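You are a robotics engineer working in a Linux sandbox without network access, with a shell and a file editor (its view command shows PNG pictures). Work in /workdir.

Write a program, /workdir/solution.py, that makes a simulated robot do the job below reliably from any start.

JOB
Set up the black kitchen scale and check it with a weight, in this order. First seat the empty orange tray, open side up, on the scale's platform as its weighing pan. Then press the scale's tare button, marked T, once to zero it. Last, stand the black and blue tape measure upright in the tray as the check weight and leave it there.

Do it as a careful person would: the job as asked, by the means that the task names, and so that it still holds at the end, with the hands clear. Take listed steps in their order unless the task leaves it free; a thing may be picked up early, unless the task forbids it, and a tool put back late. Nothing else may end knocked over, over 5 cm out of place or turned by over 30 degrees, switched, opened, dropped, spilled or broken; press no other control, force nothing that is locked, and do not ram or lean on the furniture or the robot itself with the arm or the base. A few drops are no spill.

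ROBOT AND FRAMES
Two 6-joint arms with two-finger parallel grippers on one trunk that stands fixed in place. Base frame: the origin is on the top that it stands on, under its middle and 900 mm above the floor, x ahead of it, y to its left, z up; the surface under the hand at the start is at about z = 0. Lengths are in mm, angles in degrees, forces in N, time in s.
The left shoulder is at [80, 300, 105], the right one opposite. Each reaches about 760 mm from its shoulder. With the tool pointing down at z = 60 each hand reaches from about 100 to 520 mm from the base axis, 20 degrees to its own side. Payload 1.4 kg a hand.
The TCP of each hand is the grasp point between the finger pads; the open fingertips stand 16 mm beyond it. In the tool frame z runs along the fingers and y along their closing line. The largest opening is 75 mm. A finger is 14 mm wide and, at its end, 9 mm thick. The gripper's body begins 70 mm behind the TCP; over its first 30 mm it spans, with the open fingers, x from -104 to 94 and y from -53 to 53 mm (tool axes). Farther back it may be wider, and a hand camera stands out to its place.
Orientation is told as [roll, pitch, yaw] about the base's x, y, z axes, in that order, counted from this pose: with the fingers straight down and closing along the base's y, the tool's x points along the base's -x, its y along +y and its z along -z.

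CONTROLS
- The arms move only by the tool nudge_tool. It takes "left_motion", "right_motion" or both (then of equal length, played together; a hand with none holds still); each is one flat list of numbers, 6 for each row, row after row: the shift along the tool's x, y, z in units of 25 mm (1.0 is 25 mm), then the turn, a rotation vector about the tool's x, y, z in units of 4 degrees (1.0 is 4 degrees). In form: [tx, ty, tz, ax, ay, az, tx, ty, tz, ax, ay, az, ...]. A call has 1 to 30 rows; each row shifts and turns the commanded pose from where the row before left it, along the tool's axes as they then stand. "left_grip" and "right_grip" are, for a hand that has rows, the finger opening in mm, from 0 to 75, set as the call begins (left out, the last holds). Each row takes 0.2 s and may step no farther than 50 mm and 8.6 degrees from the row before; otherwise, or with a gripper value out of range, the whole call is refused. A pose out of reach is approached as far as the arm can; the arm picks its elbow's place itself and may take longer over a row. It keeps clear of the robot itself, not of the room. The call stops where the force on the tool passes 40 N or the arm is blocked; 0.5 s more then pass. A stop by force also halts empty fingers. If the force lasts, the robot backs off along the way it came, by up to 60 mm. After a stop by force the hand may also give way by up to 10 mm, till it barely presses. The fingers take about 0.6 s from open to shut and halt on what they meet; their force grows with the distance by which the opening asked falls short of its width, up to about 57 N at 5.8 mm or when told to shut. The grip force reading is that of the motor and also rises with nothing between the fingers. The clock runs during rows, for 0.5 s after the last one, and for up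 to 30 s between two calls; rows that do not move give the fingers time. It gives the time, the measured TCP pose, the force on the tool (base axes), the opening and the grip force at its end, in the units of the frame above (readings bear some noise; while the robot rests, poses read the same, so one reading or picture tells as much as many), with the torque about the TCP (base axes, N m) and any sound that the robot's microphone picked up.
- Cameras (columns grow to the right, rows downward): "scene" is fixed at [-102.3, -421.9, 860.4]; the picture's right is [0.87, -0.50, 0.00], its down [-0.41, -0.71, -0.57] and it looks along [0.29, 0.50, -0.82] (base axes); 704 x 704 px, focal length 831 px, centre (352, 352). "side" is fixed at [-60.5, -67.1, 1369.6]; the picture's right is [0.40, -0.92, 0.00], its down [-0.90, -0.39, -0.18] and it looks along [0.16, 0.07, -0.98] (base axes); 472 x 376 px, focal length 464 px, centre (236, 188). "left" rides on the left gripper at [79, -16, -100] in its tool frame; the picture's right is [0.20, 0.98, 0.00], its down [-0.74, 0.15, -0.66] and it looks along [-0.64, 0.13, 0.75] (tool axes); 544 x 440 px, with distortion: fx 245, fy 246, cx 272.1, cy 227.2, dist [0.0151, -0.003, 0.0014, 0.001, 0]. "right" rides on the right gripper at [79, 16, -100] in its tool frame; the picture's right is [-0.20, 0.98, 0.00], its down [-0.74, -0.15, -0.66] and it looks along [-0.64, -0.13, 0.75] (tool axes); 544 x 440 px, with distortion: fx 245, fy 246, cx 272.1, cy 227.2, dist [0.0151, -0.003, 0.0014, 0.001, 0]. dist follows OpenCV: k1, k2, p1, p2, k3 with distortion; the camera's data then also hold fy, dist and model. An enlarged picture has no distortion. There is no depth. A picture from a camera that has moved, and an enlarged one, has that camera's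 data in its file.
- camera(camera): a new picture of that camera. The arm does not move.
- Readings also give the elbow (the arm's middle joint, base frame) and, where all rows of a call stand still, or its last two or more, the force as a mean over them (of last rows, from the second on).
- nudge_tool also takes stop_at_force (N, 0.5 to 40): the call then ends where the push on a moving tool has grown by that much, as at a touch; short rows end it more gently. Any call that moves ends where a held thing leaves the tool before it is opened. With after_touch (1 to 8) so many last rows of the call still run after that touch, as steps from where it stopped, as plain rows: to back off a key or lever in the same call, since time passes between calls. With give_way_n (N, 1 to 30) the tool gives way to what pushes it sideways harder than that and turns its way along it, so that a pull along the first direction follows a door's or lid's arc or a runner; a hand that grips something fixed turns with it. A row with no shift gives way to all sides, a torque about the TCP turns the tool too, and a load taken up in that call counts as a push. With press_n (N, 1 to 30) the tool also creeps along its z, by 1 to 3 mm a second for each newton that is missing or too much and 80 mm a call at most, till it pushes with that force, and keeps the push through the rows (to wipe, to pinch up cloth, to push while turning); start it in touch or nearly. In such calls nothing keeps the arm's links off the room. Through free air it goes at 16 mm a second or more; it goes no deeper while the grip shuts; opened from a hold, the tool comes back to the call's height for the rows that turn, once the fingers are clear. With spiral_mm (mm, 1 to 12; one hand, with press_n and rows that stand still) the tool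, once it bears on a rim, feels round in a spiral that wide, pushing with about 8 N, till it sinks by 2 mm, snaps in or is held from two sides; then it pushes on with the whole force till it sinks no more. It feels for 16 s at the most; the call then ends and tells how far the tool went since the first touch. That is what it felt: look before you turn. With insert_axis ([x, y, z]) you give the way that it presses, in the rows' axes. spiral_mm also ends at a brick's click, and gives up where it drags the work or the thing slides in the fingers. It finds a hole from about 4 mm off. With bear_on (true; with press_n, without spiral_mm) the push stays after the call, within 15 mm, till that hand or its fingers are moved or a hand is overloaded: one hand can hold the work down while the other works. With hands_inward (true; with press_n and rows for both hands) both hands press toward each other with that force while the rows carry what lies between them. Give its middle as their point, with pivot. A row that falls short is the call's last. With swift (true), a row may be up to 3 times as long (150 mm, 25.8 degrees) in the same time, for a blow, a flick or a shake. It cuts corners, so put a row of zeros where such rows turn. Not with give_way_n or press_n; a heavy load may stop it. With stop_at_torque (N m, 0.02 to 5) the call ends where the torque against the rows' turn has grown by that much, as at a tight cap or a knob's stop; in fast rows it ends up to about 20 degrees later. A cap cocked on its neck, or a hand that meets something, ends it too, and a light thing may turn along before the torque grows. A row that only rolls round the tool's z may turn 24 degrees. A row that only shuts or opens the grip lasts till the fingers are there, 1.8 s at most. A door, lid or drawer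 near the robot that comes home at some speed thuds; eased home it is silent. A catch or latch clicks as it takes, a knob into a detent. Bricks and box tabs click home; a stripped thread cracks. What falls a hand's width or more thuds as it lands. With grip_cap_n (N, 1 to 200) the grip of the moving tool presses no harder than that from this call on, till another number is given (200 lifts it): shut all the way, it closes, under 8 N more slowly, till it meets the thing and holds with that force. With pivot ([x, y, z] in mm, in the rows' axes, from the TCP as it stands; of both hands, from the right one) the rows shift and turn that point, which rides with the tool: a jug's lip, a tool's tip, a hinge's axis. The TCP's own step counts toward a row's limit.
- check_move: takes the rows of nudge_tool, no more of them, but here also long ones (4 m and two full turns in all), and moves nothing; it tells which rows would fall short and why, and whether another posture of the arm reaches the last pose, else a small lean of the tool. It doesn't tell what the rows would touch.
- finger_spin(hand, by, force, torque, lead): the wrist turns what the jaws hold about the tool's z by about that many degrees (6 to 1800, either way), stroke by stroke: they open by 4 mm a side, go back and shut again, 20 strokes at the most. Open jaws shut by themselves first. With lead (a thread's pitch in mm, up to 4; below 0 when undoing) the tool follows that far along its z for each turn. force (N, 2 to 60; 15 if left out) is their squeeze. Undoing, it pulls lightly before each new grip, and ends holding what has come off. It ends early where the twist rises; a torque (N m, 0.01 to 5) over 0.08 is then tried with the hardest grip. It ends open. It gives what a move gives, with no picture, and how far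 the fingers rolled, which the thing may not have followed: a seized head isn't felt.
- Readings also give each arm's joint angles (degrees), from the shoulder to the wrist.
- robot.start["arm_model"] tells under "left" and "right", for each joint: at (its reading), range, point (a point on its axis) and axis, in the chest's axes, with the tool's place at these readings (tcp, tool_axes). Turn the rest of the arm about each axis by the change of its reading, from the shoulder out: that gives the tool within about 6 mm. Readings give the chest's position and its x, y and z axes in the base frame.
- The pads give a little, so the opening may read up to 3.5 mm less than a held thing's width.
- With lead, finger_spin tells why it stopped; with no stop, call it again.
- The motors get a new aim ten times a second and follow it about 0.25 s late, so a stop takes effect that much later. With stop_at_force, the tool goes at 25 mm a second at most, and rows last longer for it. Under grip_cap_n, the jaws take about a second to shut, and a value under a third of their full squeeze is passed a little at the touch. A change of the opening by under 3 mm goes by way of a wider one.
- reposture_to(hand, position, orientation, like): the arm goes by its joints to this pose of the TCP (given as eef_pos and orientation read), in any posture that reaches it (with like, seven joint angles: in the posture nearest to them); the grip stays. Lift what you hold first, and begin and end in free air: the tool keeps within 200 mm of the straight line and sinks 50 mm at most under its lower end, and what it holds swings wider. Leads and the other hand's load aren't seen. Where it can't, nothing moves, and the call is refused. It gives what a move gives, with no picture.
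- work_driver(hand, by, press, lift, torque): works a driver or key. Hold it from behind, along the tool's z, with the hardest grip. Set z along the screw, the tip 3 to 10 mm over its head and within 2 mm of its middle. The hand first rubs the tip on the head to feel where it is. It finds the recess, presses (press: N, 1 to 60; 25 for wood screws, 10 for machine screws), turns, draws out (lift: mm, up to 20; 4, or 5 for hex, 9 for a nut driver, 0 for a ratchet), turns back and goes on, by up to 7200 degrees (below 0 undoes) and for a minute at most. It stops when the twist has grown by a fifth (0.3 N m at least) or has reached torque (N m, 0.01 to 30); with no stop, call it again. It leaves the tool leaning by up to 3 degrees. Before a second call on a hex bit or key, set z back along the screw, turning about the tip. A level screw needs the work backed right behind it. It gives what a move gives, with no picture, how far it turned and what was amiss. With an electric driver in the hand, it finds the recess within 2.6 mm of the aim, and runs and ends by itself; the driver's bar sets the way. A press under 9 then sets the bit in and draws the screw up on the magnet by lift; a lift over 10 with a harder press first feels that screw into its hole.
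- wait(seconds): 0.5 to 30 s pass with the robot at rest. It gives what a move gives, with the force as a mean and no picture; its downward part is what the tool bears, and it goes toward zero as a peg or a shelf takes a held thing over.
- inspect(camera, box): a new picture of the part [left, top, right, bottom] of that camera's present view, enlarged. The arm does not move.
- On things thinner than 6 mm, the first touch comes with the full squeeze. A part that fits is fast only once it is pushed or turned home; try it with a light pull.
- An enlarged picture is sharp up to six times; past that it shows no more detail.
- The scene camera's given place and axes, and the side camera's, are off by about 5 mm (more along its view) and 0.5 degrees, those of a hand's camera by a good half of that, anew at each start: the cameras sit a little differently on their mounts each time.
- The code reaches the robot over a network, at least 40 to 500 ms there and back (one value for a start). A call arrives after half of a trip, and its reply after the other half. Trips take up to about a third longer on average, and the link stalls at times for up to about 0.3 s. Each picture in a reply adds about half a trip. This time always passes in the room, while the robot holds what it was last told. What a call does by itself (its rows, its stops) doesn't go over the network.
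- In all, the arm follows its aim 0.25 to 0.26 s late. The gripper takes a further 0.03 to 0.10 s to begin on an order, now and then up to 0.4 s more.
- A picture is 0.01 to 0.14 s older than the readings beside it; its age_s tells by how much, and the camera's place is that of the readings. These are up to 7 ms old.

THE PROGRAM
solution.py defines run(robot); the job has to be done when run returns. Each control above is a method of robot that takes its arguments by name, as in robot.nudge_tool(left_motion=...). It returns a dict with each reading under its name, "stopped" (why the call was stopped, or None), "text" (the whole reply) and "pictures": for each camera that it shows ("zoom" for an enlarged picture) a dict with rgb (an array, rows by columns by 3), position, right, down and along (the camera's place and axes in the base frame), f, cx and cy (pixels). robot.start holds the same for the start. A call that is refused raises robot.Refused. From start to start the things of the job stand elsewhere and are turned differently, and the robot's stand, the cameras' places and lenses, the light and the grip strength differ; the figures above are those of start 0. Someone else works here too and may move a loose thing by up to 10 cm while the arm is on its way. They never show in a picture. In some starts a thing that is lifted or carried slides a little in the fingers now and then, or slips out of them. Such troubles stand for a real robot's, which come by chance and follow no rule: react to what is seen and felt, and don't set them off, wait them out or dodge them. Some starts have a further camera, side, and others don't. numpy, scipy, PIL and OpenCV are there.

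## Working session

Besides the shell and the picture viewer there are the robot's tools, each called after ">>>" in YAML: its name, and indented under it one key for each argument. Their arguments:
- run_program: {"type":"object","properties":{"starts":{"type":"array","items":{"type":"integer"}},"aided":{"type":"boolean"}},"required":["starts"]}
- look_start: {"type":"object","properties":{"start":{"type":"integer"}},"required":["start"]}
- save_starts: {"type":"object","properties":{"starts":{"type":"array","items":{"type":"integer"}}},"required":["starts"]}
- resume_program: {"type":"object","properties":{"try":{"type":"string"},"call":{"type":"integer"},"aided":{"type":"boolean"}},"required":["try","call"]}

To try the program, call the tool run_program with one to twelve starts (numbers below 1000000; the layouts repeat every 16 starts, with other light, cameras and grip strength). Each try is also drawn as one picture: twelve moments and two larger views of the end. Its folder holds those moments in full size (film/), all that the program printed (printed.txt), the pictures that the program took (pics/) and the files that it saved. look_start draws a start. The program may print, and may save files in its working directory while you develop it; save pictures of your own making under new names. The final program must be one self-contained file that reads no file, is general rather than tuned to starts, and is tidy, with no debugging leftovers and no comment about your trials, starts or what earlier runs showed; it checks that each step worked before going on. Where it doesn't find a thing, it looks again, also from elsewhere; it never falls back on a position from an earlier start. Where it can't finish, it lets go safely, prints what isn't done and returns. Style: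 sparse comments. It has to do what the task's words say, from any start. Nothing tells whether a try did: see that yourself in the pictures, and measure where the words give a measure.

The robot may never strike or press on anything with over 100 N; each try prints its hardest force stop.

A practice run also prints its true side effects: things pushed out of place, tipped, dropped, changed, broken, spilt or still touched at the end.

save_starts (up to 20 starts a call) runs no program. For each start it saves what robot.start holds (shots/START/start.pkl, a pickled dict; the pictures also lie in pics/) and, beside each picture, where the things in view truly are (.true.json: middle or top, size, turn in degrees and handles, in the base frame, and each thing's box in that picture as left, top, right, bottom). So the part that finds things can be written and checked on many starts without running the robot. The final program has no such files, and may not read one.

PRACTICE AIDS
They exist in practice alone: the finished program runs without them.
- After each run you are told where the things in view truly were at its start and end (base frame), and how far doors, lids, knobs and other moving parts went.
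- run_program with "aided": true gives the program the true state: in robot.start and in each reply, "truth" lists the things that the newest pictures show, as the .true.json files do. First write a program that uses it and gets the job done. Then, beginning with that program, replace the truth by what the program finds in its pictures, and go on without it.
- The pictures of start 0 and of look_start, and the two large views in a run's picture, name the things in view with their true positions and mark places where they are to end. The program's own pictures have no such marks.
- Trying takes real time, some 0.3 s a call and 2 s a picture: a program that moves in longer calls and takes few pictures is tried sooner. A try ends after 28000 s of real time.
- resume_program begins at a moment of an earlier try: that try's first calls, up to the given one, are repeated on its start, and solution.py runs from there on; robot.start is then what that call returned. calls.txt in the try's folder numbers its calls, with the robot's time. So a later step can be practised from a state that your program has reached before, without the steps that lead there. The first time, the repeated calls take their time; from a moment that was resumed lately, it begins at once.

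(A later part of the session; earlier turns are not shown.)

```bash
cd /workdir/dev; cat p5_plan.py p6_job.py
```

```text
# ---------------------------------------------------------------- planning

# A hold is the tool's pose in the thing's frame; the fingers come down at entry and go on to it from there.
Hold = namedtuple('Hold', 'pose entry gap cost')
# A seat is the thing's pose in the frame of base, or on the bench if that is None.
Seat = namedtuple('Seat', 'base pose cost')
Plan = namedtuple('Plan', 'score room arm hold seat')
CARRY_HEIGHT = 60.0
TIPS = -10, 10, -18, 18


def holds(model, pose):
    if model is TRAY:
        walls = (0, 53, 0), (180, 53, 0), (90, 73.5, 15), (270, 73.5, 15)
        spots = [(turn('z', yaw) @ shift(0, out, 31), 32.0, cost) for yaw, out, cost in walls]
    else:
        spots = [(shift(z=42), 68.0, 0), (shift(z=52), 54.0, 8), (shift(-8, 0, 44), 60.0, 8), (shift(8, 0, 44), 60.0, 8)]
        spots += [(shift(z=32.5) @ turn('x', angle) @ shift(z=9), OPEN, 10) for angle in (-90, 90)]
    ways = [(spot @ pointing(yaw, tilt), 0, gap, cost + 0.1 * abs(tilt))
            for spot, gap, cost in spots for yaw in (0, 180) for tilt in range(-10, 40, 5)]
    if model is TAPE:
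        ways += [(shift(0, aside, 27) @ pointing(yaw, tilt) @ shift(z=-7), 38, OPEN, 15 + 0.06 * aside ** 2)
                 for aside in (-10, -5, 0, 5, 10) for yaw in (90, 270) for tilt in range(-70, 75, 5)]
    return [Hold(T, shift(z=lead) @ T if lead else T, gap, cost) for T, lead, gap, cost in ways if lean(pose @ T) > 125]


def seats(model):
    """Where a thing is to end."""
    if model is TRAY:
        return [Seat(SCALE, PLATFORM @ turn('z', yaw), 0 if yaw % 180 else 4) for yaw in range(0, 360, 90)]
    return [Seat(TRAY, shift(z=TRAY_FLOOR) @ turn('z', yaw), 3 * abs(math.sin(math.radians(yaw)))) for yaw in range(0, 360, 15)]


def stopovers(cell, model):
    """Bare places on the bench where a thing can be put down to be gripped anew; one where it has been is the last resort."""
    options = [Seat(None, cell.vacated[model], 70)] if model in cell.vacated else []
    if model is TAPE and TRAY in cell.vacated:
        spot = cell.vacated[TRAY]
        been = any(apart(spot, known[model])[0] < 60 for known in (cell.poses, cell.vacated) if model in known)
        options += [Seat(None, spot @ turn('z', yaw), 70 if been else 30) for yaw in range(0, 360, 30)]
    return options


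def tipped(model, seat, hold, angle):
    """The seat tipped about the fingers' closing line onto an edge, from where the thing settles by itself."""
    pose = displaced(model, seat.pose, np.r_[0, 0, 0, angle * (seat.pose @ hold)[:3, 1]])
    return Seat(seat.base, shift(z=lowest(model, seat.pose) - lowest(model, pose)) @ pose, seat.cost + abs(angle))


def goal(cell, seat):
    return seat.pose if seat.base is None else cell.poses[seat.base] @ seat.pose


def lifted(model, pose):
    return shift(z=max(CARRY_HEIGHT - lowest(model, pose), 15)) @ pose


def ease(arm, room, T, gap, backs=(90, 70, 50)):
    """Clearance at a working pose and on the way back from it along the fingers, and the pose at the end of that way."""
    q = arm.solve(T, 4)
    for back in backs if q is not None else ():
        hover = T @ shift(z=-back)
        up = arm.solve(hover, 4)
        if up is not None:
            return min(ROOMY, room.clearance(q, gap, True), room.clearance(up, gap, True)) - 0.1 * (backs[0] - back), hover
    return -math.inf, None


def carry_path(arm, model, hold, start, end, spare=0.0):
    """The lowest way with enough room from one pose of a held thing to another, if possible not over the tare button."""
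    room, load = Room(arm, arm.cell.poses, model), moved(inv(hold), outline(model))
    a, b = place(start @ hold), place(end @ hold)
    across = np.cross(b - a, (0, 0, 1)) / max(math.dist(a[:2], b[:2]), 1)
    button = place(arm.cell.poses[SCALE] @ BUTTON)[:2] if SCALE in arm.cell.poses else np.full(2, math.inf)
    best = 0.0, None
    for up, aside in itertools.product((0, 25, 55), (0, 40, -40, 80, -80)):
        bend = aside * across + (0, 0, up)
        path = arm.glide(start @ hold, end @ hold, 22, (a + 0.25 * (b - a) + bend, a + 0.75 * (b - a) + bend), spare)
        if path:
            margin = min(ROOMY, *(room.clearance(q, 30, load=load) for q in path[:-1] or path))
            wide = min(math.dist(place(forward(arm.side, q) @ inv(hold))[:2], button) for q in path)
            strain = 1 + 0.2 * max(5 - min(map(arm.slack, path)), 0) + 0.006 * max(60 - wide, 0)
            best = max(best, ((margin - 0.08 * up - 0.03 * abs(aside)) / strain, path), key=lambda b: b[0])
    return best[1]


def placings(arm, room, model, hold, options, angles):
    """The seats that the hand reaches with this hold, each with its clearance."""
    options = [tipped(model, seat, hold.pose, angle) if angle else seat for seat in options for angle in angles]
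    rated = [(ease(arm, room, goal(arm.cell, seat) @ hold.pose, hold.gap, (60, 50))[0], seat) for seat in options]
    return [(put, seat) for put, seat in rated if put > 0]


def room_to_pick(arm, room, pose, hold):
    return min(ease(arm, room, pose @ T, hold.gap)[0] for T in (hold.pose, hold.entry))


def merit(pick, put):
    return min(pick, put) + 0.3 * (pick + put) + 10 * math.log(min(pick, put, 10) / 10)


def plans(cell, model, pose, options, angles):
    """Plans from the best down; the seats of a hold are rated only once it could be the best."""
    rooms, queue = {arm: Room(arm, cell.poses, model) for arm in cell.arms}, []
    for arm, hold in itertools.product(cell.arms, holds(model, pose)):
        pick = room_to_pick(arm, rooms[arm], pose, hold)
        failed = sum(40 / (1 + (math.hypot(*apart(T, pose @ hold.pose)) / 20) ** 2) for by, T in cell.failed_grips if by is arm)
        if pick > 0:
            queue.append(Plan(merit(pick, ROOMY) - hold.cost - failed, pick, arm, hold, None))
    while queue:
        queue.sort(key=lambda plan: plan.score)
        plan = queue.pop()
        if plan.seat:
            yield plan
        else:
            queue += [plan._replace(score=plan.score - merit(plan.room, ROOMY) + merit(plan.room, put) - seat.cost, seat=seat)
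                      for put, seat in placings(plan.arm, rooms[plan.arm], model, plan.hold, options, angles)]


def laid_out(cell):
    """Ways to lay a tape measure that has fallen over on the tray's old place, such that it can be stood up from there."""
    def prospect(pose):
        return next((plan.score for plan in plans(cell, TAPE, pose, seats(TAPE), TIPS)), -math.inf)
    pose = cell.poses[TAPE]
    if lean(pose) < 45 or TRAY not in cell.vacated:
        return []
    spot = shift(*place(cell.vacated[TRAY]))
    if math.dist(carry(pose, TAPE.middle), place(spot)) < 35 and prospect(pose) > -50:
        return []
    options = [spot @ turn('z', yaw) @ nearest_stance(TAPE, pose) for yaw in range(0, 360, 30)]
    return [Seat(None, pose, -30 - score) for pose, score in zip(options, map(prospect, options)) if score > -40]


def choose(cell, model, options):
    """The best arm, hold and seat; a thing is set down tipped only if nothing else can be done."""
    start = lifted(model, cell.poses[model])
    for angles in (0,), TIPS:
        for plan in itertools.islice(plans(cell, model, cell.poses[model], options, angles), 30):
            if carry_path(plan.arm, model, plan.hold.pose, start, lifted(model, goal(cell, plan.seat)), 6):
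                note('plan', plan.arm.side, model, plan.score, plan.room, plan, None)
                return plan
    cell.spreads[model] = UNKNOWN
    raise Setback(f'no way found to move the {model.name}')


def choose_seat(arm, gap, options):
    """The best seat for what the hand holds, as it holds it, and the way there."""
    cell, model = arm.cell, arm.held
    rated = placings(arm, Room(arm, cell.poses, model), model, Hold(arm.hold, arm.hold, gap, 0), options, (0, *TIPS))
    for _, seat in sorted(rated, key=lambda r: r[1].cost - r[0] + 0.1 * apart(arm.load, goal(cell, r[1]))[1])[:8]:
        if carry_path(arm, model, arm.hold, arm.load, lifted(model, goal(cell, seat))):
            note('seat', seat.base, place(seat.pose), heading(seat.pose), lean(seat.pose))
            return seat
    raise Setback(f'no place found to put the {model.name} down')


def viewpoint(cell, model, aslant=0):
    """The arm and its joint angles for a clear look at a thing; the scale is seen from its front, turned by aslant."""
    middle, best = shift(*carry(cell.poses[model], model.middle)), (0.0, None, None)
    for arm in cell.arms:
        room, effort = Room(arm, cell.poses), 0.02 * math.dist(place(arm.pose), place(middle))
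        for yaw, tilt in itertools.product(range(-180, 180, 15), range(0, 40, 5)):
            q = arm.solve(middle @ pointing(yaw, tilt) @ shift(0.25 * model.radius, 0, -130), 4)
            if q is not None:
                askew = abs((yaw - aslant - heading(cell.poses[model]) + 180) % 360 - 180) if model is SCALE else abs(q[5])
                score = min(room.clearance(q, OPEN), 40) + 20 - 0.3 * tilt - 0.2 * askew - effort
                best = max(best, (score, arm, q), key=lambda b: b[0])
    if best[1] is None:
        raise Setback(f'no hand can get a view of the {model.name}')
    return best[1:]


def press_pose(cell):
    """The arm and its tool's pose, in the scale's frame, with the shut fingertips on the tare button."""
    best = 0.0, None, None
    for arm in cell.arms:
        room, effort = Room(arm, cell.poses, SCALE), 0.02 * math.dist(place(arm.pose), place(cell.poses[SCALE]))
        for yaw, tilt in itertools.product(range(-180, 180, 15), range(0, 30, 5)):
            press = BUTTON @ pointing(yaw, tilt) @ shift(-min(tilt, 5), 0, -FINGERTIP)
            score = ease(arm, room, cell.poses[SCALE] @ press, 0, (70, 50))[0] + 10 - 0.3 * tilt - 0.12 * abs(yaw) - effort
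            best = max(best, (score, arm, press), key=lambda b: b[0])
    if best[1] is None:
        raise Setback('no hand can get at the tare button')
    return best[1:]

# ---------------------------------------------------------------- the job

MOST_STEPS = 20


def approach(cell, model, options):
    """Bring a hand close over a thing, planning anew whenever it turns out to lie elsewhere."""
    for _ in range(5):
        plan, planned = choose(cell, model, options), cell.poses[model]
        arm, hold = plan.arm, plan.hold
        near = hold.entry @ shift(z=-(42 if model is TRAY else 50 if hold.entry is hold.pose else 35))
        cell.failed_grips.append((arm, planned @ hold.pose))
        arm.travel(arm.solve(ease(arm, Room(arm, cell.poses, model), planned @ hold.entry, hold.gap)[1]), hold.gap)
        for close in (False, True):
            cell.look(arm, model)
            off, angle = apart(planned, cell.poses[model])
            room = room_to_pick(arm, Room(arm, cell.poses, model), cell.poses[model], hold)
            if off > 25 or angle > 10 or room < min(plan.room - 2, 3):
                cell.failed_grips.pop()
                if close:
                    arm.withdraw()
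                break
            arm.settle(cell.poses[model] @ near)
        else:
            return plan
    raise Setback(f'the {model.name} does not stay in place')


def pick(cell, model, options):
    plan = approach(cell, model, options)
    arm, hold = plan.arm, plan.hold
    if hold.entry is not hold.pose:
        arm.go(cell.poses[model] @ hold.entry, 6, stop_at_force=16)
        cell.look(arm, model)
        arm.settle(cell.poses[model] @ hold.entry, 1.0)
    pose, cell.spreads[model] = cell.poses[model], UNKNOWN
    arm.go(pose @ hold.pose, 6, stop_at_force=16)
    if apart(arm.pose, pose @ hold.pose)[0] > 8:
        raise Setback(f'the fingers did not get round the {model.name}')
    arm.grip(0)
    note('gripped', arm.gap, place(inv(pose) @ arm.pose))
    if arm.gap < LEAST_GAP[model]:
        raise Setback(f'the fingers missed the {model.name}')
    cell.failed_grips.pop()
    del cell.poses[model]
    if lean(pose) < 3 and place(pose)[2] < 3:
        cell.vacated[model] = pose
    arm.held, arm.hold = model, inv(pose) @ arm.pose
    arm.go(lifted(model, pose) @ arm.hold, 12)
    return plan


def check_hold(arm, view):
    """Measure how the tray sits in the fingers, where it may have slid or swung about their closing line."""
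    def poses(x):
        return arm.pose @ shift(*x[:3]) @ twist(x[3:]) @ inv(arm.hold), view.pose
    starts = [(along, 0, out, 0, angle, 0) for along in (0, -15, 15) for out in (0, 10) for angle in (0, -15, 15)]
    found = max((fit(view, TRAY, poses, np.diag([12.0, 3, 8, 3, 15, 2]) ** 2, start) for start in starts),
                key=lambda f: strength(f) - 2 * f.surprise)
    note('held', arm.side, TRAY, f'{found.x} gap {arm.gap}', found, view)
    if convincing(TRAY, found, True):
        arm.hold = inv(found.pose) @ arm.pose


def put(cell, arm, gap, options, seat=None):
    """Carry the held thing to a seat, set it down there and let go."""
    model, arrived = arm.held, False
    for _ in range(5):
        view = arm.view() if model is TRAY or arrived and seat.base else None
        if model is TRAY:
            check_hold(arm, view)
        if arrived and seat.base and not cell.track(arm, view, seat.base):
            cell.spreads[seat.base] = UNKNOWN
            raise Setback(f'the {seat.base.name} is not where it was')
        if seat is None or not placings(arm, Room(arm, cell.poses, model), model, Hold(arm.hold, arm.hold, gap, 0), [seat], (0,)):
            seat, arrived = choose_seat(arm, gap, options), False
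        above = lifted(model, goal(cell, seat))
        if arrived and max(apart(arm.load, above)) < 25:
            break
        arm.follow(carry_path(arm, model, arm.hold, arm.load, above), chunk=7)
        arrived = True
    else:
        raise Setback(f'the {model.name} does not stay in the fingers')
    end = goal(cell, seat) @ arm.hold
    arm.go(shift(z=16) @ end, 10)
    arm.lower(end if model is TRAY else shift(z=-7) @ end)
    note('set down', place(arm.load) - place(goal(cell, seat)), arm.reading('contact_force'))
    release(cell, arm, gap)


def release(cell, arm, gap):
    model = arm.held
    cell.poses[model], cell.spreads[model], arm.held = cell.levelled(model, arm.load), UNKNOWN, None
    arm.grip(gap)
    arm.withdraw()


def move(cell, model, options):
    """Take a thing to one of these seats or, failing that, to a place where it can be gripped anew."""
    plan = pick(cell, model, options + stopovers(cell, model))
    put(cell, plan.arm, plan.hold.gap, options + stopovers(cell, model), plan.seat)


def examine(cell, *models, aslant=0):
    """Go and look at things from close by."""
    arm, joints = viewpoint(cell, models[0], aslant)
    if np.abs(joints - arm.joints).max() > 6 or arm.gap < OPEN - 10:
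        arm.travel(joints, OPEN)
    return arm, cell.look(arm, *models)


def on_scale(cell):
    return [model for model in (SCALE, TRAY, TAPE) if model in cell.poses and cell.covers(SCALE, place(cell.poses[model]))]


def press(cell):
    arm, touch = press_pose(cell)
    arm.travel(arm.solve(cell.poses[SCALE] @ touch @ shift(z=-50)), 0)
    for _ in range(4):
        cell.look(arm, SCALE, TRAY)
        if not tray_seated(cell, 13):
            cell.spreads[TRAY] = UNKNOWN
            raise Setback('the tray no longer sits on the platform')
        above = shift(z=14) @ cell.poses[SCALE] @ touch
        if apart(arm.pose, above)[0] < 8:
            break
        arm.go(above)
    else:
        raise Setback('the fingers do not come over the tare button')
    arm.settle(above)
    note('above', place(arm.pose) - place(above))
    cell.pressed = True
    arm.nudge([arm.upward(-2.5)] * 11 + [arm.upward(10)] * 3, stop_at_force=8, after_touch=3)
    cell.clicked = 'click' in cell.readings['text']
    note('pressed', cell.clicked, place(arm.pose), [l for l in cell.readings['text'].split('\n') if 'touch' in l])
    arm.withdraw()


def tare(cell):
    """Press the button, and again only if the display shows that the press did not take."""
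    if not cell.pressed:
        press(cell)
    shown = []
    for aslant in (0, 30, -30):
        arm, view = examine(cell, *on_scale(cell), aslant=aslant)
        box = view.box(carry(cell.poses[SCALE], DISPLAY.mean(0)), 50)
        shown.append(box and read_display(arm.view(box, view.tone), cell.poses[SCALE]))
        note('digits', shown)
        if shown[-1] == 1 or shown[-1] and not cell.clicked:
            break
    cell.tared = cell.pressed = 1 in shown or cell.clicked and not any(shown)
    if not cell.tared:
        raise Setback('the scale does not show zero')


def tray_seated(cell, slack=9):
    """Whether the tray sits on the platform; once the scale is zeroed, a somewhat larger offset is left alone."""
    if TRAY not in cell.poses or SCALE not in cell.poses:
        return False
    pose, slack = inv(cell.poses[SCALE] @ PLATFORM) @ cell.poses[TRAY], 15 if cell.pressed else slack
    return math.hypot(*place(pose)) < slack and lean(pose) < 4 and abs((heading(pose) + 45) % 90 - 45) < slack


def tape_standing(cell):
    if TAPE not in cell.poses or TRAY not in cell.poses:
        return False
    pose = inv(cell.poses[TRAY]) @ cell.poses[TAPE]
    x, y, _ = np.abs(carry(pose, outline(TAPE)[0].points)).max(0)
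    return lean(pose) < 10 and x < TRAY.solid.length / 2 + 3 and y < TRAY.solid.width / 2 + 3


def undone(cell):
    steps = (('the tray is not seated on the platform', tray_seated(cell)), ('the scale is not zeroed', cell.tared),
             ('the tape measure does not stand in the tray', tape_standing(cell)))
    return [text for text, done in steps if not done]


def free_hands(cell):
    """After a setback, put down what is still held and back the fingers off."""
    for arm in cell.arms:
        if arm.held and arm.gap >= LEAST_GAP[arm.held]:
            put(cell, arm, arm.gap + 25, stopovers(cell, arm.held) or seats(arm.held))
        elif arm.held:
            release(cell, arm, OPEN)
        elif place(arm.pose)[2] < 90:
            arm.grip(max(arm.gap, 32))
            arm.withdraw()


def advance(cell):
    """Check what is in doubt and take the next step; tells whether the job is done."""
    cell.find(SCALE, TRAY, *[TAPE] * cell.tared)
    if any(cell.spreads[model] is not CLOSE for model in on_scale(cell)):
        examine(cell, *on_scale(cell))
    for model in (TRAY, TAPE):
        if model in cell.poses and cell.spreads[model] is UNKNOWN:
            examine(cell, model)
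    note('state', undone(cell), place(inv(cell.poses[SCALE] @ PLATFORM) @ cell.poses[TRAY]))
    if not tray_seated(cell):
        if TAPE in cell.poses and cell.covers(TRAY, place(cell.poses[TAPE])):
            move(cell, TAPE, laid_out(cell))
        else:
            move(cell, TRAY, seats(TRAY))
    elif not cell.tared:
        tare(cell)
    elif not tape_standing(cell):
        move(cell, TAPE, seats(TAPE) + laid_out(cell))
    else:
        return True
    return False


def finish(cell):
    """Leave nothing in the fingers, and the arms out of the way."""
    for arm in cell.arms:
        with suppress(Setback):
            if arm.held:
                arm.lower(shift(z=-lowest(arm.held, arm.load)) @ arm.pose)
        with suppress(Setback):
            if arm.held:
                release(cell, arm, min(arm.gap + 25, OPEN))
    for arm in cell.arms:
        with suppress(Setback):
            arm.park()


def run(robot):
    cell = Cell(robot)
    with suppress(Setback):
        for arm in cell.arms:
            arm.follow(arm.swing([arm.joints, arm.tucked(arm.joints[0]), arm.parking]), chunk=25)
        cell.survey((JAR, GLUE_STICK, SCALE, TRAY, TAPE))
    upset = False
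    for _ in range(MOST_STEPS):
        try:
            if upset:
                free_hands(cell)
                upset = False
            if advance(cell):
                break
        except Setback as setback:
            note('SETBACK', str(setback))
            print(f'Setback: {setback}.')
            upset = True
    finish(cell)
    print('Not done: ' + '; '.join(undone(cell)) + '.' if undone(cell) else 'Done.')
```

```bash
cd /workdir/dev; cat hook.py exp3.py build.py brief.sh fits.py calls.py; python3 build.py hook.py
```

```text
import pickle, traceback, time as _time
_LOG, _TXT = [], []
np.set_printoptions(precision=1, suppress=True, linewidth=220)
_STATE = {'truth': {}, 't': 0.0}
def _fmt(a):
    if isinstance(a, Model): return a.name
    if isinstance(a, Fit):
        t = _STATE['truth'].get(_STATE.get('m')); e = ''
        return f'sup {a.support:.2f} len {a.length:.0f}/{a.marks:.0f} at {place(a.pose)} yaw {heading(a.pose):.1f} lean {lean(a.pose):.1f}'
    if isinstance(a, Plan): return f'hold {place(a.hold.pose)} yaw {heading(a.hold.pose @ DOWN):.0f} tilt {np.degrees(np.arcsin(-a.hold.pose[2, 0])):.0f} gap {a.hold.gap} seat {place(a.seat.pose)} {heading(a.seat.pose):.0f} {lean(a.seat.pose):.0f}'
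    if isinstance(a, (float, np.floating)): return f'{a:.2f}'
    return str(a)
def note(*args):
    line = f'[{len(_LOG)}] ' + ' '.join(_fmt(a) for a in args if not isinstance(a, View) and a is not None)
    _TXT.append(line)
    if isinstance(args[-1], View):
        v, m, f = args[-1], args[2], args[4]
        im = v.rgb[:, :, ::-1].copy()
        cs, _ = cv2.findContours((v.depth < 1e4).astype(np.uint8), cv2.RETR_LIST, cv2.CHAIN_APPROX_NONE); cv2.drawContours(im, cs, -1, (255, 0, 255), 1)
        if f is not None:
            for p in m.parts:
                uv, _ = v.project(carry(f.pose, p.points), getattr(f, 'camera', None))
                cv2.polylines(im, [np.round((uv[hull(uv)] - .5) * 8).astype(np.int32)], True, (0, 255, 0), 1, cv2.LINE_AA, 3)
        cv2.imwrite(f'fit_{len(_LOG):03d}_{len(_TXT):03d}_{args[0]}_{m.name[:4]}.jpg', im)
class _Robot:
    def __init__(s, robot):
        s._r, s.start, s.Refused = robot, robot.start, robot.Refused
        _LOG.append(('start', {}, dict(robot.start)))
    def __getattr__(s, name):
        def f(**k):
            r = getattr(s._r, name)(**k)
            _LOG.append((name, k, dict(r)))
            extra = [f'{a}: {b}' for a, b in r.items() if any(w in a for w in ('reach', 'sound', 'hear', 'short'))]
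            if r.get('stopped') or extra: _TXT.append(f'[{len(_LOG)}] ! {r.get("stopped")} {extra}')
            if 'truth' in r and r.get('pictures'):
                th = r['truth']['things'] if isinstance(r['truth'], dict) else r['truth']
                _TXT.append(f'[{len(_LOG)}]    true ' + ' '.join(f"{o['name'][-7:]} {o.get('centre', o.get('top'))} {o.get('yaw')} {o.get('tilt', '')}" for o in th if o['name'] in ('printed tray', 'tape measure', 'kitchen scale pan')).replace('.0', ''))
            return r
        return f
_run = run
def run(robot):
    try:
        _run(_Robot(robot))
    except Exception:
        _TXT.append(traceback.format_exc()); print(traceback.format_exc()[-600:])
    finally:
        pickle.dump(_LOG, open('log.pkl', 'wb')); open('notes.txt', 'w').write('\n'.join(_TXT) + '\n')
_nudge = Arm.nudge
_EXP = {'n': 0}
def _dropper(self, rows, gap=None, **options):
    if self.held is TAPE and _EXP['n'] >= 0:
        _EXP['n'] += 1
        if _EXP['n'] == 2 + int(self.cell.robot.start['pictures']['scene']['rgb'].sum()) % 4:
            _EXP['n'] = -1
            rows = np.array(rows)
            note('DROP', place(self.load))
            self.cell.call('nudge_tool', **{f'{self.side}_motion': [float(v) for v in np.ravel(rows[:4])], f'{self.side}_grip': 75.0 if self.gap > 60 else 45.0})
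            return _nudge(self, np.zeros((3, 6)), 0)
    return _nudge(self, rows, gap, **options)
Arm.nudge = _dropper
import sys,glob,re
src='\n'.join(open(p).read() for p in sorted(glob.glob('/workdir/dev/p[0-9]_*.py')))
open('/workdir/dev/sol.py','w').write(src)
if len(sys.argv)==1: src=re.sub(r'(?m)^ *note\(.*\n','',src)
for extra in sys.argv[1:]: src+='\n'+open('/workdir/dev/'+extra).read()
open('/workdir/solution.py','w').write(src)
#!/bin/bash
# brief.sh RUN [regex]: key notes of every start of a run
for d in /workdir/runs/$1*; do echo "== $(basename $d)"; grep -E "${2:-gripped|set down|SETB|plan|seat |pressed|digits|! [^N]|reach|thud|Trace|Error}" $d/notes.txt | grep -v ' true ' | sed -e 's/the tray is not seated on the platform/A/; s/the scale is not zeroed/B/; s/the tape measure does not stand in the tray/C/; s/; the commanded.*//; s/tape measure/tape/; s/; it went on.*//; s/  */ /g' | cut -c1-150; done
import sys,glob,cv2,os,re
import sheet as S
d=glob.glob(f'/workdir/runs/{sys.argv[1]}*')[0]
fs=[f for f in sorted(glob.glob(d+'/fit_*.jpg')) if re.search(sys.argv[2],os.path.basename(f))]
a=list(map(int,sys.argv[3:])) or [4,400,324]
S.sheet([(os.path.basename(f)[4:-4],cv2.imread(f)) for f in fs],'/workdir/tmp/a.png',*a)
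import sys,glob,pickle,numpy as np
np.set_printoptions(precision=1,suppress=True,linewidth=200)
L=pickle.load(open(glob.glob(f'/workdir/runs/{sys.argv[1]}*')[0]+'/log.pkl','rb'))
lo,hi=map(int,sys.argv[2].split('-'))
for i,(n,k,r) in enumerate(L):
    if lo<=i+1<=hi and 'time_s' in r:
        s='left' if 'left_motion' in k or k.get('hand')=='left' else 'right'
        m=np.reshape(k.get(s+'_motion',np.zeros(6)),(-1,6))
        print(i+1,s[0],'t',r['time_s'],'rows',len(m),m[:,:3].sum(0)*25,{a:b for a,b in k.items() if 'motion' not in a},'pos',r[s+'_eef_pos'],r[s+'_orientation'],'F',r[s+'_contact_force'],'gap',r[s+'_finger_gap'],r[s+'_gripper_force'],r['stopped'] or '')
```

```bash
cd /workdir/dev; cut -c1-190 ../runs/018_start115/notes.txt | sed -e 's/tape measure/tape/; s/; the commanded.*//' | awk '/DROP/{f=1} f' | head -120
```

```text
[58] DROP [404.3  66.  102.7]
[59] ! None ['heard: click']
[60] SETBACK the tape slipped out of the fingers
[64]    true ed tray [574, 73, 33] -67 0 ale pan [498, 70, 18] -90  measure [386, 45, 35] -110 91
[64] hand left scale 2.87 sup 0.70 len 343/69 at [479.8  74.6  -0.1] yaw -0.6 lean 0.1
[64] hand left tray 4.27 sup 0.18 len 57/0 at [530.7  60.6  18. ] yaw -67.8 lean 0.0
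[64] search left tray 0.30 sup 1.00 len 242/0 at [574.7  77.4  18. ] yaw 112.6 lean 0.0
[64] hand left tape 7.93 sup 0.34 len 54/0 at [451.5  29.   18. ] yaw 5.7 lean 0.0
[64] search left tape 0.84 sup 0.36 len 80/0 at [404.4 119.1  17.9] yaw -0.9 lean 0.1
[64] search left tape 1.64 sup 0.19 len 74/0 at [434.9  34.8  35. ] yaw -90.3 lean 90.0
[64] search left tape 0.35 sup 0.11 len 43/0 at [453.1 110.   35. ] yaw 93.9 lean 90.0
[64] search left tape 10.67 sup 0.52 len 136/0 at [394.  124.5  40.1] yaw 5.6 lean 25.0
[64] search left tape 6.18 sup 0.22 len 87/0 at [416.3  39.   46.1] yaw -89.4 lean 85.7
[64] search left tape 6.45 sup 0.16 len 66/0 at [457.3 113.3  33.5] yaw 94.4 lean 85.9
[64] SETBACK the tape is not where it was
[65]    true ed tray [574, 73, 33] -67 0 ale pan [498, 70, 18] -90  measure [386, 45, 35] -110 91
[66]    true ed tray [574, 73, 33] -67 0 ale pan [498, 70, 18] -90  measure [386, 45, 35] -110 91
[66] fixed scene tape 0.59 sup 0.40 len 25/31 at [376.4  30.3  18. ] yaw 136.5 lean 0.0
[67]    true ed tray [574, 73, 33] -67 0 ale pan [498, 70, 18] -90  measure [386, 45, 35] -110 91
[67] fixed scene tape 0.55 sup 0.47 len 36/60 at [354.3  40.7  35. ] yaw -70.0 lean 90.0
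[68]    true ed tray [574, 73, 33] -67 0 ale pan [498, 70, 18] -90  measure [386, 45, 35] -110 91
[68] fixed scene tape 0.53 sup 0.43 len 93/12 at [414.1  51.5  35. ] yaw -66.6 lean 90.0
[69]    true ed tray [574, 73, 33] -67 0 ale pan [498, 70, 18] -90  measure [386, 45, 35] -110 91
[70]    true ed tray [574, 73, 33] -67 0 ale pan [498, 70, 18] -90  measure [386, 45, 35] -110 91
[70] fixed side tape 0.55 sup 0.28 len 76/0 at [405.6  89.4  35. ] yaw -168.3 lean 90.0
[71]    true ed tray [574, 73, 33] -67 0 ale pan [498, 70, 18] -90  measure [386, 45, 35] -110 91
[71] fixed side tape 0.53 sup 0.30 len 77/0 at [430.4 117.   35. ] yaw 83.4 lean 90.0
[72]    true ed tray [574, 73, 33] -67 0 ale pan [498, 70, 18] -90  measure [386, 45, 35] -110 91
[72] fixed side tape 0.50 sup 0.39 len 66/0 at [390.6 120.3   0. ] yaw -94.8 lean 0.0
[75]    true ed tray [574, 73, 33] -67 0 ale pan [498, 70, 18] -90  measure [386, 45, 35] -110 91
[76]    true ed tray [574, 73, 33] -67 0 ale pan [498, 70, 18] -90  measure [386, 45, 35] -110 91
[76] fixed scene tape 0.52 sup 0.00 len 0/0 at [23.  17.5  0. ] yaw -54.0 lean 0.0
[77]    true ed tray [574, 73, 33] -67 0 ale pan [498, 70, 18] -90  measure [386, 45, 35] -110 91
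[77] fixed scene tape 0.46 sup 0.26 len 75/0 at [465.8  36.3  18. ] yaw 6.4 lean 0.0
[78]    true ed tray [574, 73, 33] -67 0 ale pan [498, 70, 18] -90  measure [386, 45, 35] -110 91
[78] fixed scene tape 0.44 sup 0.52 len 57/157 at [354.1  39.9  35. ] yaw -69.1 lean 90.0
[79]    true ed tray [574, 73, 33] -67 0 ale pan [498, 70, 18] -90  measure [386, 45, 35] -110 91
[80]    true ed tray [574, 73, 33] -67 0 ale pan [498, 70, 18] -90  measure [386, 45, 35] -110 91
[80] fixed side tape 0.41 sup 0.28 len 49/0 at [-120.8   71.5    0. ] yaw -90.4 lean 0.0
[81]    true ed tray [574, 73, 33] -67 0 ale pan [498, 70, 18] -90  measure [386, 45, 35] -110 91
[81] fixed side tape 0.49 sup 0.28 len 29/37 at [385.3  10.6  18. ] yaw 122.9 lean 0.0
[82]    true ed tray [574, 73, 33] -67 0 ale pan [498, 70, 18] -90  measure [386, 45, 35] -110 91
[82] fixed side tape 0.39 sup 0.29 len 60/0 at [397.7 125.   18. ] yaw 24.3 lean 0.0
[84]    true ed tray [574, 73, 33] -67 0 ale pan [498, 70, 18] -90  measure [386, 45, 35] -110 91
[84] search left tape 0.90 sup 0.62 len 122/143 at [408.8  59.6  35. ] yaw -85.0 lean 90.1
[84] state ['the tray is not seated on the platform', 'the tape does not stand in the tray'] [80.5  3.7 -0.1]
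[84] plan left tray 6.38 13.59 hold [ 0. 53. 31.] yaw 180 tilt 30 gap 32.0 seat [14.5  0.  18. ] 90 0
[86]    true ed tray [574, 73, 33] -67 0 ale pan [498, 70, 18] -90  measure [386, 45, 35] -110 91
[86] hand left tray 1.98 sup 0.97 len 472/0 at [575.1  76.9  18. ] yaw 113.3 lean 0.2
[86] hand left jar 0.73 sup 0.81 len 135/0 at [462.5 -46.8  -0. ] yaw 6.2 lean 0.0
[89]    true ed tray [574, 73, 33] -67 0 ale pan [498, 70, 18] -90  measure [386, 45, 35] -110 91
[89] hand left tray 0.54 sup 0.98 len 453/0 at [575.4  76.8  18. ] yaw 113.3 lean 0.1
[89] hand left jar 1.28 sup 0.91 len 135/0 at [462.9 -47.3  -0. ] yaw 6.2 lean 0.1
[92] gripped 1.70 [-0.7 51.6 35.3]
[94]    true ed tray [576, 75, 72] -67 1 ale pan [498, 70, 18] -90  measure [386, 45, 35] -110 91
[94] held left tray [ 0.3  3.1  0.5 -0.6 -0.   0.3] gap 1.7 sup 1.00 len 339/0 at [578.   80.6  56.4] yaw 113.5 lean 0.5
[94] SETBACK the left hand cannot get there
[95]    true ed tray [576, 75, 72] -67 1 ale pan [498, 70, 18] -90  measure [386, 45, 35] -110 91
[95] held left tray [-0.   0.2  0.5 -0.3 -0.1 -0.1] gap 1.7 sup 1.00 len 339/0 at [578.4  80.6  56.2] yaw 113.7 lean 0.7
[95] SETBACK no place found to put the tray down
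[96]    true ed tray [576, 75, 72] -67 1 ale pan [498, 70, 18] -90  measure [386, 45, 35] -110 91
[96] held left tray [-0.1  0.1  0.2 -0.1  0.   0. ] gap 1.7 sup 1.00 len 339/0 at [578.6  80.5  56.1] yaw 113.7 lean 0.8
[96] SETBACK no place found to put the tray down
[97]    true ed tray [576, 75, 72] -67 1 ale pan [498, 70, 18] -90  measure [386, 45, 35] -110 91
[97] held left tray [ 0.  -0.   0.1 -0.1  0.   0.1] gap 1.7 sup 1.00 len 343/0 at [578.6  80.4  56.1] yaw 113.7 lean 0.8
[97] SETBACK no place found to put the tray down
[98]    true ed tray [576, 75, 72] -67 1 ale pan [498, 70, 18] -90  measure [386, 45, 35] -110 91
[98] held left tray [-0.  0.  0. -0.  0.  0.] gap 1.7 sup 0.99 len 341/0 at [578.7  80.4  56.1] yaw 113.7 lean 0.9
[98] SETBACK no place found to put the tray down
[99]    true ed tray [576, 75, 72] -67 1 ale pan [498, 70, 18] -90  measure [386, 45, 35] -110 91
[99] held left tray [ 0.   0.   0.1  0.   0.  -0. ] gap 1.7 sup 0.99 len 341/0 at [578.7  80.4  56. ] yaw 113.7 lean 0.9
[99] SETBACK no place found to put the tray down
[100]    true ed tray [576, 75, 72] -67 1 ale pan [498, 70, 18] -90  measure [386, 45, 35] -110 91
[100] held left tray [ 0.  0.  0. -0. -0.  0.] gap 1.7 sup 0.99 len 341/0 at [578.7  80.4  56. ] yaw 113.7 lean 0.9
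[100] SETBACK no place found to put the tray down
[101]    true ed tray [576, 75, 72] -67 1 ale pan [498, 70, 18] -90  measure [386, 45, 35] -110 91
[101] held left tray [-0.  0. -0. -0. -0. -0.] gap 1.7 sup 0.99 len 341/0 at [578.7  80.4  56. ] yaw 113.7 lean 0.9
[101] SETBACK no place found to put the tray down
[102]    true ed tray [576, 75, 72] -67 1 ale pan [498, 70, 18] -90  measure [386, 45, 35] -110 91
[102] held left tray [ 0.  -0.  -0.1  0.   0.   0. ] gap 1.7 sup 0.99 len 341/0 at [578.7  80.5  56.1] yaw 113.7 lean 0.9
[102] SETBACK no place found to put the tray down
[103]    true ed tray [576, 75, 72] -67 1 ale pan [498, 70, 18] -90  measure [386, 45, 35] -110 91
[103] held left tray [-0.  0. -0.  0.  0. -0.] gap 1.7 sup 0.99 len 341/0 at [578.7  80.5  56.1] yaw 113.7 lean 0.9
[103] SETBACK no place found to put the tray down
[104]    true ed tray [576, 75, 72] -67 1 ale pan [498, 70, 18] -90  measure [386, 45, 35] -110 91
[104] held left tray [-0.  0.  0. -0.  0. -0.] gap 1.7 sup 0.99 len 341/0 at [578.7  80.5  56. ] yaw 113.8 lean 0.9
[104] SETBACK no place found to put the tray down
[105]    true ed tray [576, 75, 72] -67 1 ale pan [498, 70, 18] -90  measure [386, 45, 35] -110 91
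[105] held left tray [-0.1 -0.1  0.1 -0.   0.   0. ] gap 1.7 sup 0.99 len 341/0 at [578.6  80.4  56. ] yaw 113.7 lean 0.9
[105] SETBACK no place found to put the tray down
[106]    true ed tray [576, 75, 72] -67 1 ale pan [498, 70, 18] -90  measure [386, 45, 35] -110 91
[106] held left tray [-0.  0.  0.  0. -0. -0.] gap 1.7 sup 0.99 len 341/0 at [578.7  80.4  56. ] yaw 113.8 lean 0.9
[106] SETBACK no place found to put the tray down
[107]    true ed tray [576, 75, 72] -67 1 ale pan [498, 70, 18] -90  measure [386, 45, 35] -110 91
[107] held left tray [-0.  0.  0.  0.  0. -0.] gap 1.7 sup 0.99 len 341/0 at [578.7  80.4  56. ] yaw 113.8 lean 0.9
[107] SETBACK no place found to put the tray down
[108]    true ed tray [576, 75, 72] -67 1 ale pan [498, 70, 18] -90  measure [386, 45, 35] -110 91
[108] held left tray [ 0.1 -0.   0.   0.  -0.   0. ] gap 1.7 sup 0.99 len 341/0 at [578.7  80.4  55.9] yaw 113.7 lean 0.9
[108] SETBACK no place found to put the tray down
[109]    true ed tray [576, 75, 72] -67 1 ale pan [498, 70, 18] -90  measure [386, 45, 35] -110 91
[109] held left tray [-0.  0.  0. -0.  0. -0.] gap 1.7 sup 0.99 len 340/0 at [578.7  80.4  55.9] yaw 113.7 lean 0.9
[109] SETBACK no place found to put the tray down
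```

```bash
cd /workdir/dev; cut -c1-170 ../runs/018_start119/notes.txt | sed -e 's/tape measure/tape/; s/; the commanded.*//' | awk '/DROP/{f=1} f' | grep -vE ' true |fixed (scene|side) tape' | head -90; grep ' true ' ../runs/018_start119/notes.txt | sed -e 's/.*measure//' | uniq -c | head -30
```

```text
[66] DROP [ 256.4 -480.4  113.7]
[67] ! None ['heard: thud']
[68] SETBACK the tape slipped out of the fingers
[72] hand right tape 5.29 sup 0.21 len 55/0 at [ 364.8 -464.5    0. ] yaw -71.8 lean 0.0
[72] search right tape 31.05 sup 0.36 len 151/0 at [ 461.9 -423.9   34.9] yaw 5.2 lean 90.0
[72] search right tape 18.02 sup 0.33 len 142/0 at [ 471.7 -394.9   34.9] yaw -93.1 lean 89.9
[72] search right tape 0.59 sup 0.23 len 49/0 at [ 394. -487.   18.] yaw -32.1 lean 0.0
[72] search right tape 9.26 sup 0.40 len 143/0 at [ 398.5 -420.4   33.9] yaw 9.6 lean 84.1
[72] search right tape 8.67 sup 0.40 len 141/0 at [ 417.8 -392.2   25.5] yaw -93.1 lean 61.9
[72] search right tape 1.25 sup 0.31 len 68/0 at [ 389.8 -487.1   16.5] yaw -39.1 lean 2.4
[72] SETBACK the tape is not where it was
[73] ring scene ring 0 sup 0.80 len 60/0 at [-5.  -0.4 -0. ] yaw -1.6 lean 0.0
[82] ring scene ring 0 sup 0.80 len 69/0 at [-5.2 -1.   0. ] yaw -4.8 lean 0.0
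[91] mount left [-0.4  0.  -0.4  0.1  0.2 -0.2] 233.26 0.91 0.53
[91] search left tape 1.35 sup 0.32 len 150/0 at [234.3 251.3  17. ] yaw 91.4 lean 90.0
[91] search left tape 1.40 sup 0.32 len 151/0 at [234.6 250.7  17. ] yaw -89.2 lean 90.0
[91] search left tape 5.65 sup 0.41 len 93/13 at [215.6 248.   -0. ] yaw 91.5 lean 0.2
[91] search left tape 2.66 sup 0.58 len 103/36 at [245.9 237.9   3.1] yaw 88.7 lean 15.0
[91] search left tape 1.54 sup 0.35 len 154/13 at [236.7 259.8  16.2] yaw -88.9 lean 97.8
[91] search left tape 1.28 sup 0.35 len 151/12 at [236.  260.8  15.8] yaw 91.8 lean 97.2
[92] ring scene ring 0 sup 0.79 len 68/0 at [-5.1 -0.6  0. ] yaw -3.7 lean 0.0
[101] ! None ['right hand out of reach, approached as far as the arm can: row 8 (row 8: joint 4 at its end (1 is at the shoulder); short by 13.0 mm and 4.0 degrees)']
[101] SETBACK the right hand fell short
[102] ring scene ring 0 sup 0.72 len 105/0 at [-5.1  0.5 -0. ] yaw -3.5 lean 0.0
[111] ring scene ring 0 sup 0.81 len 72/0 at [-4.9 -1.1 -0. ] yaw -3.4 lean 0.0
[120] search left tape 1.68 sup 0.33 len 156/0 at [236.3 252.8  17. ] yaw 91.4 lean 90.0
[120] search left tape 1.68 sup 0.33 len 157/0 at [235.  252.9  17. ] yaw -89.2 lean 90.0
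[120] search left tape 6.57 sup 0.44 len 90/24 at [212.7 248.8  -0. ] yaw 91.7 lean 0.2
[120] search left tape 2.35 sup 0.65 len 103/47 at [246.4 238.6   1.3] yaw 88.6 lean 14.3
[120] state ['the tape does not stand in the tray'] [1.8 5.7 0.1]
[120] SETBACK no way found to move the tape
[122] hand left tape 1.17 sup 0.24 len 59/19 at [235.5 247.6   0. ] yaw 89.5 lean 0.0
[122] search left tape 1.83 sup 0.47 len 104/0 at [259.3 281.4  -0.1] yaw -3.8 lean 0.0
[122] search left tape 0.51 sup 0.30 len 127/0 at [254.7 245.2  17. ] yaw 177.8 lean 90.0
[122] search left tape 1.92 sup 0.22 len 27/0 at [333.7 169.   17. ] yaw -50.9 lean 90.0
[122] search left tape 1.45 sup 0.33 len 133/0 at [255.8 243.1  19.4] yaw 176.3 lean 83.2
[122] search left tape 1.05 sup 0.42 len 105/0 at [259.2 282.6  -5.4] yaw -0.4 lean 7.6
[122] search left tape 5.85 sup 0.25 len 36/0 at [327.  175.3  24.9] yaw -50.4 lean 80.0
[122] SETBACK the tape is not where it was
[123] ring scene ring 0 sup 0.80 len 72/0 at [-5. -1. -0.] yaw -4.0 lean 0.0
[132] ring scene ring 0 sup 0.82 len 74/0 at [-4.9 -0.8  0. ] yaw -3.9 lean 0.0
[141] search left tape 1.51 sup 0.32 len 153/0 at [234.4 251.6  17. ] yaw -89.1 lean 90.0
[141] search left tape 1.54 sup 0.32 len 152/0 at [236.6 252.4  17. ] yaw 91.4 lean 90.0
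[141] search left tape 3.99 sup 0.37 len 68/24 at [220.  250.9  -0. ] yaw 93.0 lean 0.1
[141] search left tape 2.69 sup 0.59 len 101/38 at [245.7 237.9   1.5] yaw 88.7 lean 15.4
[141] search left tape 1.80 sup 0.36 len 157/16 at [236.4 259.8  15.3] yaw -88.5 lean 97.7
[141] search left tape 1.49 sup 0.36 len 156/16 at [236.3 260.9  14.9] yaw 92.1 lean 97.1
[142] ring scene ring 0 sup 0.81 len 73/0 at [-5.  -0.7  0. ] yaw -3.9 lean 0.0
[152] search right tape 1.24 sup 0.52 len 127/0 at [ 259.9 -312.1   -0.1] yaw -90.0 lean 0.1
[152] search right tape 0.10 sup 0.76 len 68/0 at [ 483.4 -331.9   38. ] yaw 1.3 lean 90.0
[152] search right tape 0.04 sup 0.68 len 17/0 at [ 490.1 -344.6    0. ] yaw -11.3 lean 0.0
[152] search right tape 1.90 sup 0.59 len 154/0 at [ 264.1 -309.6   -9.2] yaw -87.6 lean 7.1
[152] search right tape 0.14 sup 0.74 len 69/0 at [ 487.8 -332.9   36.6] yaw 1.7 lean 88.0
[152] search right tape 0.68 sup 0.23 len 30/0 at [ 500.9 -343.6   -2.6] yaw -10.2 lean 3.7
[153] ring scene ring 0 sup 0.78 len 119/0 at [-5.3  0.2 -0. ] yaw -1.4 lean 0.0
[164] search left tape 0.61 sup 0.24 len 120/0 at [273.3 240.   17. ] yaw -43.0 lean 90.0
[164] search left tape 0.18 sup 0.24 len 42/0 at [221.9 233.6   0. ] yaw -16.2 lean 0.0
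[164] search left tape 0.00 sup 0.00 len 0/0 at [ 29. -16.   0.] yaw -96.0 lean 0.0
[164] search left tape 6.05 sup 0.32 len 125/0 at [261.3 232.7  19.3] yaw -46.7 lean 73.1
[164] search left tape 1.13 sup 0.23 len 39/0 at [219.1 228.9   2.8] yaw -7.3 lean 9.5
[164] search left tape 0.00 sup 0.00 len 0/0 at [ 29. -16.   0.] yaw -96.0 lean 0.0
[165] ring scene ring 0 sup 0.80 len 68/0 at [-5.2 -1.1  0. ] yaw -4.6 lean 0.0
[177] search right tape 0.74 sup 0.73 len 76/0 at [35.6 16.   0. ] yaw 115.9 lean 0.0
[177] search right tape 0.40 sup 0.71 len 75/0 at [42.5  8.1  0. ] yaw 113.0 lean 0.0
[177] search right tape 0.19 sup 0.48 len 59/0 at [58.6 12.  17. ] yaw 98.1 lean 90.0
[177] search right tape 1.67 sup 0.82 len 82/0 at [37.8  4.4  5.1] yaw 116.2 lean 8.4
[177] search right tape 1.57 sup 0.80 len 79/0 at [31.8 11.   4.2] yaw 119.9 lean 6.9
[177] search right tape 0.61 sup 0.64 len 61/0 at [58.1 12.7 20.7] yaw 96.8 lean 97.4
[178] ring scene ring 0 sup 0.89 len 127/0 at [-5.   0.1 -0. ] yaw -2.8 lean 0.0
[190] search left tape 0.08 sup 0.63 len 10/0 at [-59.2 -13.6  17. ] yaw 76.2 lean 90.0
[190] search left tape 0.06 sup 0.62 len 10/0 at [-60.2 -16.3  17. ] yaw -104.5 lean 90.0
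[190] search left tape 0.03 sup 0.24 len 8/0 at [-31.3   8.3  -0. ] yaw -107.5 lean 0.0
[190] search left tape 0.08 sup 0.66 len 10/0 at [-59.3 -13.6  17. ] yaw 76.2 lean 90.0
[190] search left tape 0.06 sup 0.62 len 10/0 at [-60.2 -16.3  17. ] yaw -104.5 lean 90.0
[190] search left tape 0.02 sup 0.36 len 8/0 at [-31.3   7.7  -0.3] yaw -107.5 lean 0.3
[203] search right tape 0.07 sup 0.94 len 64/0 at [ 18.9 -11.8  17. ] yaw 171.0 lean 90.0
[203] search right tape 0.75 sup 0.91 len 57/0 at [40.3 16.3  0. ] yaw 96.1 lean 0.0
[203] search right tape 0.39 sup 0.56 len 54/0 at [56.9  3.3 17. ] yaw 84.0 lean 90.0
[203] search right tape 0.05 sup 0.96 len 64/0 at [ 19.3 -11.9  16.6] yaw 170.8 lean 89.6
[203] search right tape 0.78 sup 0.91 len 57/0 at [40.4 15.9  0.6] yaw 96.3 lean 0.8
[203] search right tape 0.35 sup 0.57 len 55/0 at [56.9  4.1 15.5] yaw 84.1 lean 89.3
[215] search left tape 2.11 sup 0.32 len 148/8 at [116.4 496.3  17.1] yaw -84.8 lean 90.0
[215] search left tape 1.93 sup 0.35 len 75/0 at [151.  507.5   0. ] yaw 115.0 lean 0.0
[215] search left tape 0.22 sup 0.18 len 79/0 at [174.7 551.5  17. ] yaw -96.5 lean 90.0
[215] search left tape 0.99 sup 0.34 len 154/9 at [114.6 501.9  26.4] yaw -84.6 lean 93.4
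[215] search left tape 13.65 sup 0.32 len 117/4 at [140.8 497.2  17.1] yaw 94.3 lean 32.1
[215] search left tape 1.35 sup 0.20 len 88/0 at [170.9 548.   23.3] yaw -94.9 lean 96.1
[225] search right tape 4.56 sup 0.47 len 124/0 at [ 383.3 -704.9   17. ] yaw 85.7 lean 90.0
[225] search right tape 4.56 sup 0.46 len 124/0 at [ 383.3 -704.9   17. ] yaw -94.3 lean 90.0
[225] search right tape 0.97 sup 0.32 len 76/0 at [ 352.3 -543.2   17. ] yaw -33.4 lean 90.0
     27  [-10, -550, 33] 166 1
    797  [247, -313, 34] 87 103
```

```bash
cd /workdir/dev; ls ../runs/018_start119 | grep -v '^fit_' ; ls ../runs/018_start119/film; ls ../runs/018_start119/fit_* | head -60 | xargs -n1 basename | tr '\n' ' '
```

```text
calls.txt
film
film.png
log.pkl
notes.txt
pics
printed.txt
solution.py
00_0s.png
01_627s.png
02_1592s.png
03_2138s.png
04_2631s.png
05_2936s.png
06_3269s.png
07_3527s.png
08_3732s.png
09_3899s.png
10_4044s.png
11_4170s.png
fit_004_004_ring_ring.jpg fit_005_006_fixed_jar.jpg fit_006_008_fixed_jar.jpg fit_007_010_fixed_jar.jpg fit_008_012_fixed_glue.jpg fit_009_014_fixed_glue.jpg fit_010_016_fixed_scal.jpg fit_011_018_fixed_tray.jpg fit_012_020_fixed_tape.jpg fit_013_022_fixed_tape.jpg fit_014_024_fixed_tape.jpg fit_015_026_ring_ring.jpg fit_016_028_fixed_jar.jpg fit_017_030_fixed_glue.jpg fit_018_032_fixed_tape.jpg fit_020_035_hand_scal.jpg fit_020_036_hand_jar.jpg fit_022_040_hand_tray.jpg fit_022_041_hand_glue.jpg fit_025_043_hand_tray.jpg fit_025_044_hand_glue.jpg fit_030_047_held_tray.jpg fit_034_049_held_tray.jpg fit_034_050_hand_scal.jpg fit_043_053_hand_scal.jpg fit_043_054_hand_tray.jpg fit_043_055_hand_jar.jpg fit_045_058_hand_scal.jpg fit_045_059_hand_tray.jpg fit_045_060_hand_jar.jpg fit_047_062_hand_scal.jpg fit_047_063_hand_tray.jpg fit_047_064_hand_jar.jpg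 fit_052_069_hand_scal.jpg fit_052_070_hand_tray.jpg fit_052_071_hand_jar.jpg fit_057_077_hand_tape.jpg fit_059_079_hand_tape.jpg fit_072_085_hand_tape.jpg fit_072_086_search_tape.jpg fit_072_087_search_tape.jpg fit_072_088_search_tape.jpg fit_072_089_search_tape.jpg fit_072_090_search_tape.jpg fit_072_091_search_tape.jpg fit_073_094_ring_ring.jpg fit_074_096_fixed_tape.jpg fit_075_098_fixed_tape.jpg fit_076_100_fixed_tape.jpg fit_078_103_fixed_tape.jpg fit_079_105_fixed_tape.jpg fit_080_107_fixed_tape.jpg fit_082_109_ring_ring.jpg fit_083_111_fixed_tape.jpg fit_084_113_fixed_tape.jpg fit_085_115_fixed_tape.jpg fit_087_118_fixed_tape.jpg fit_088_120_fixed_tape.jpg fit_089_122_fixed_tape.jpg fit_091_125_search_tape.jpg 
```

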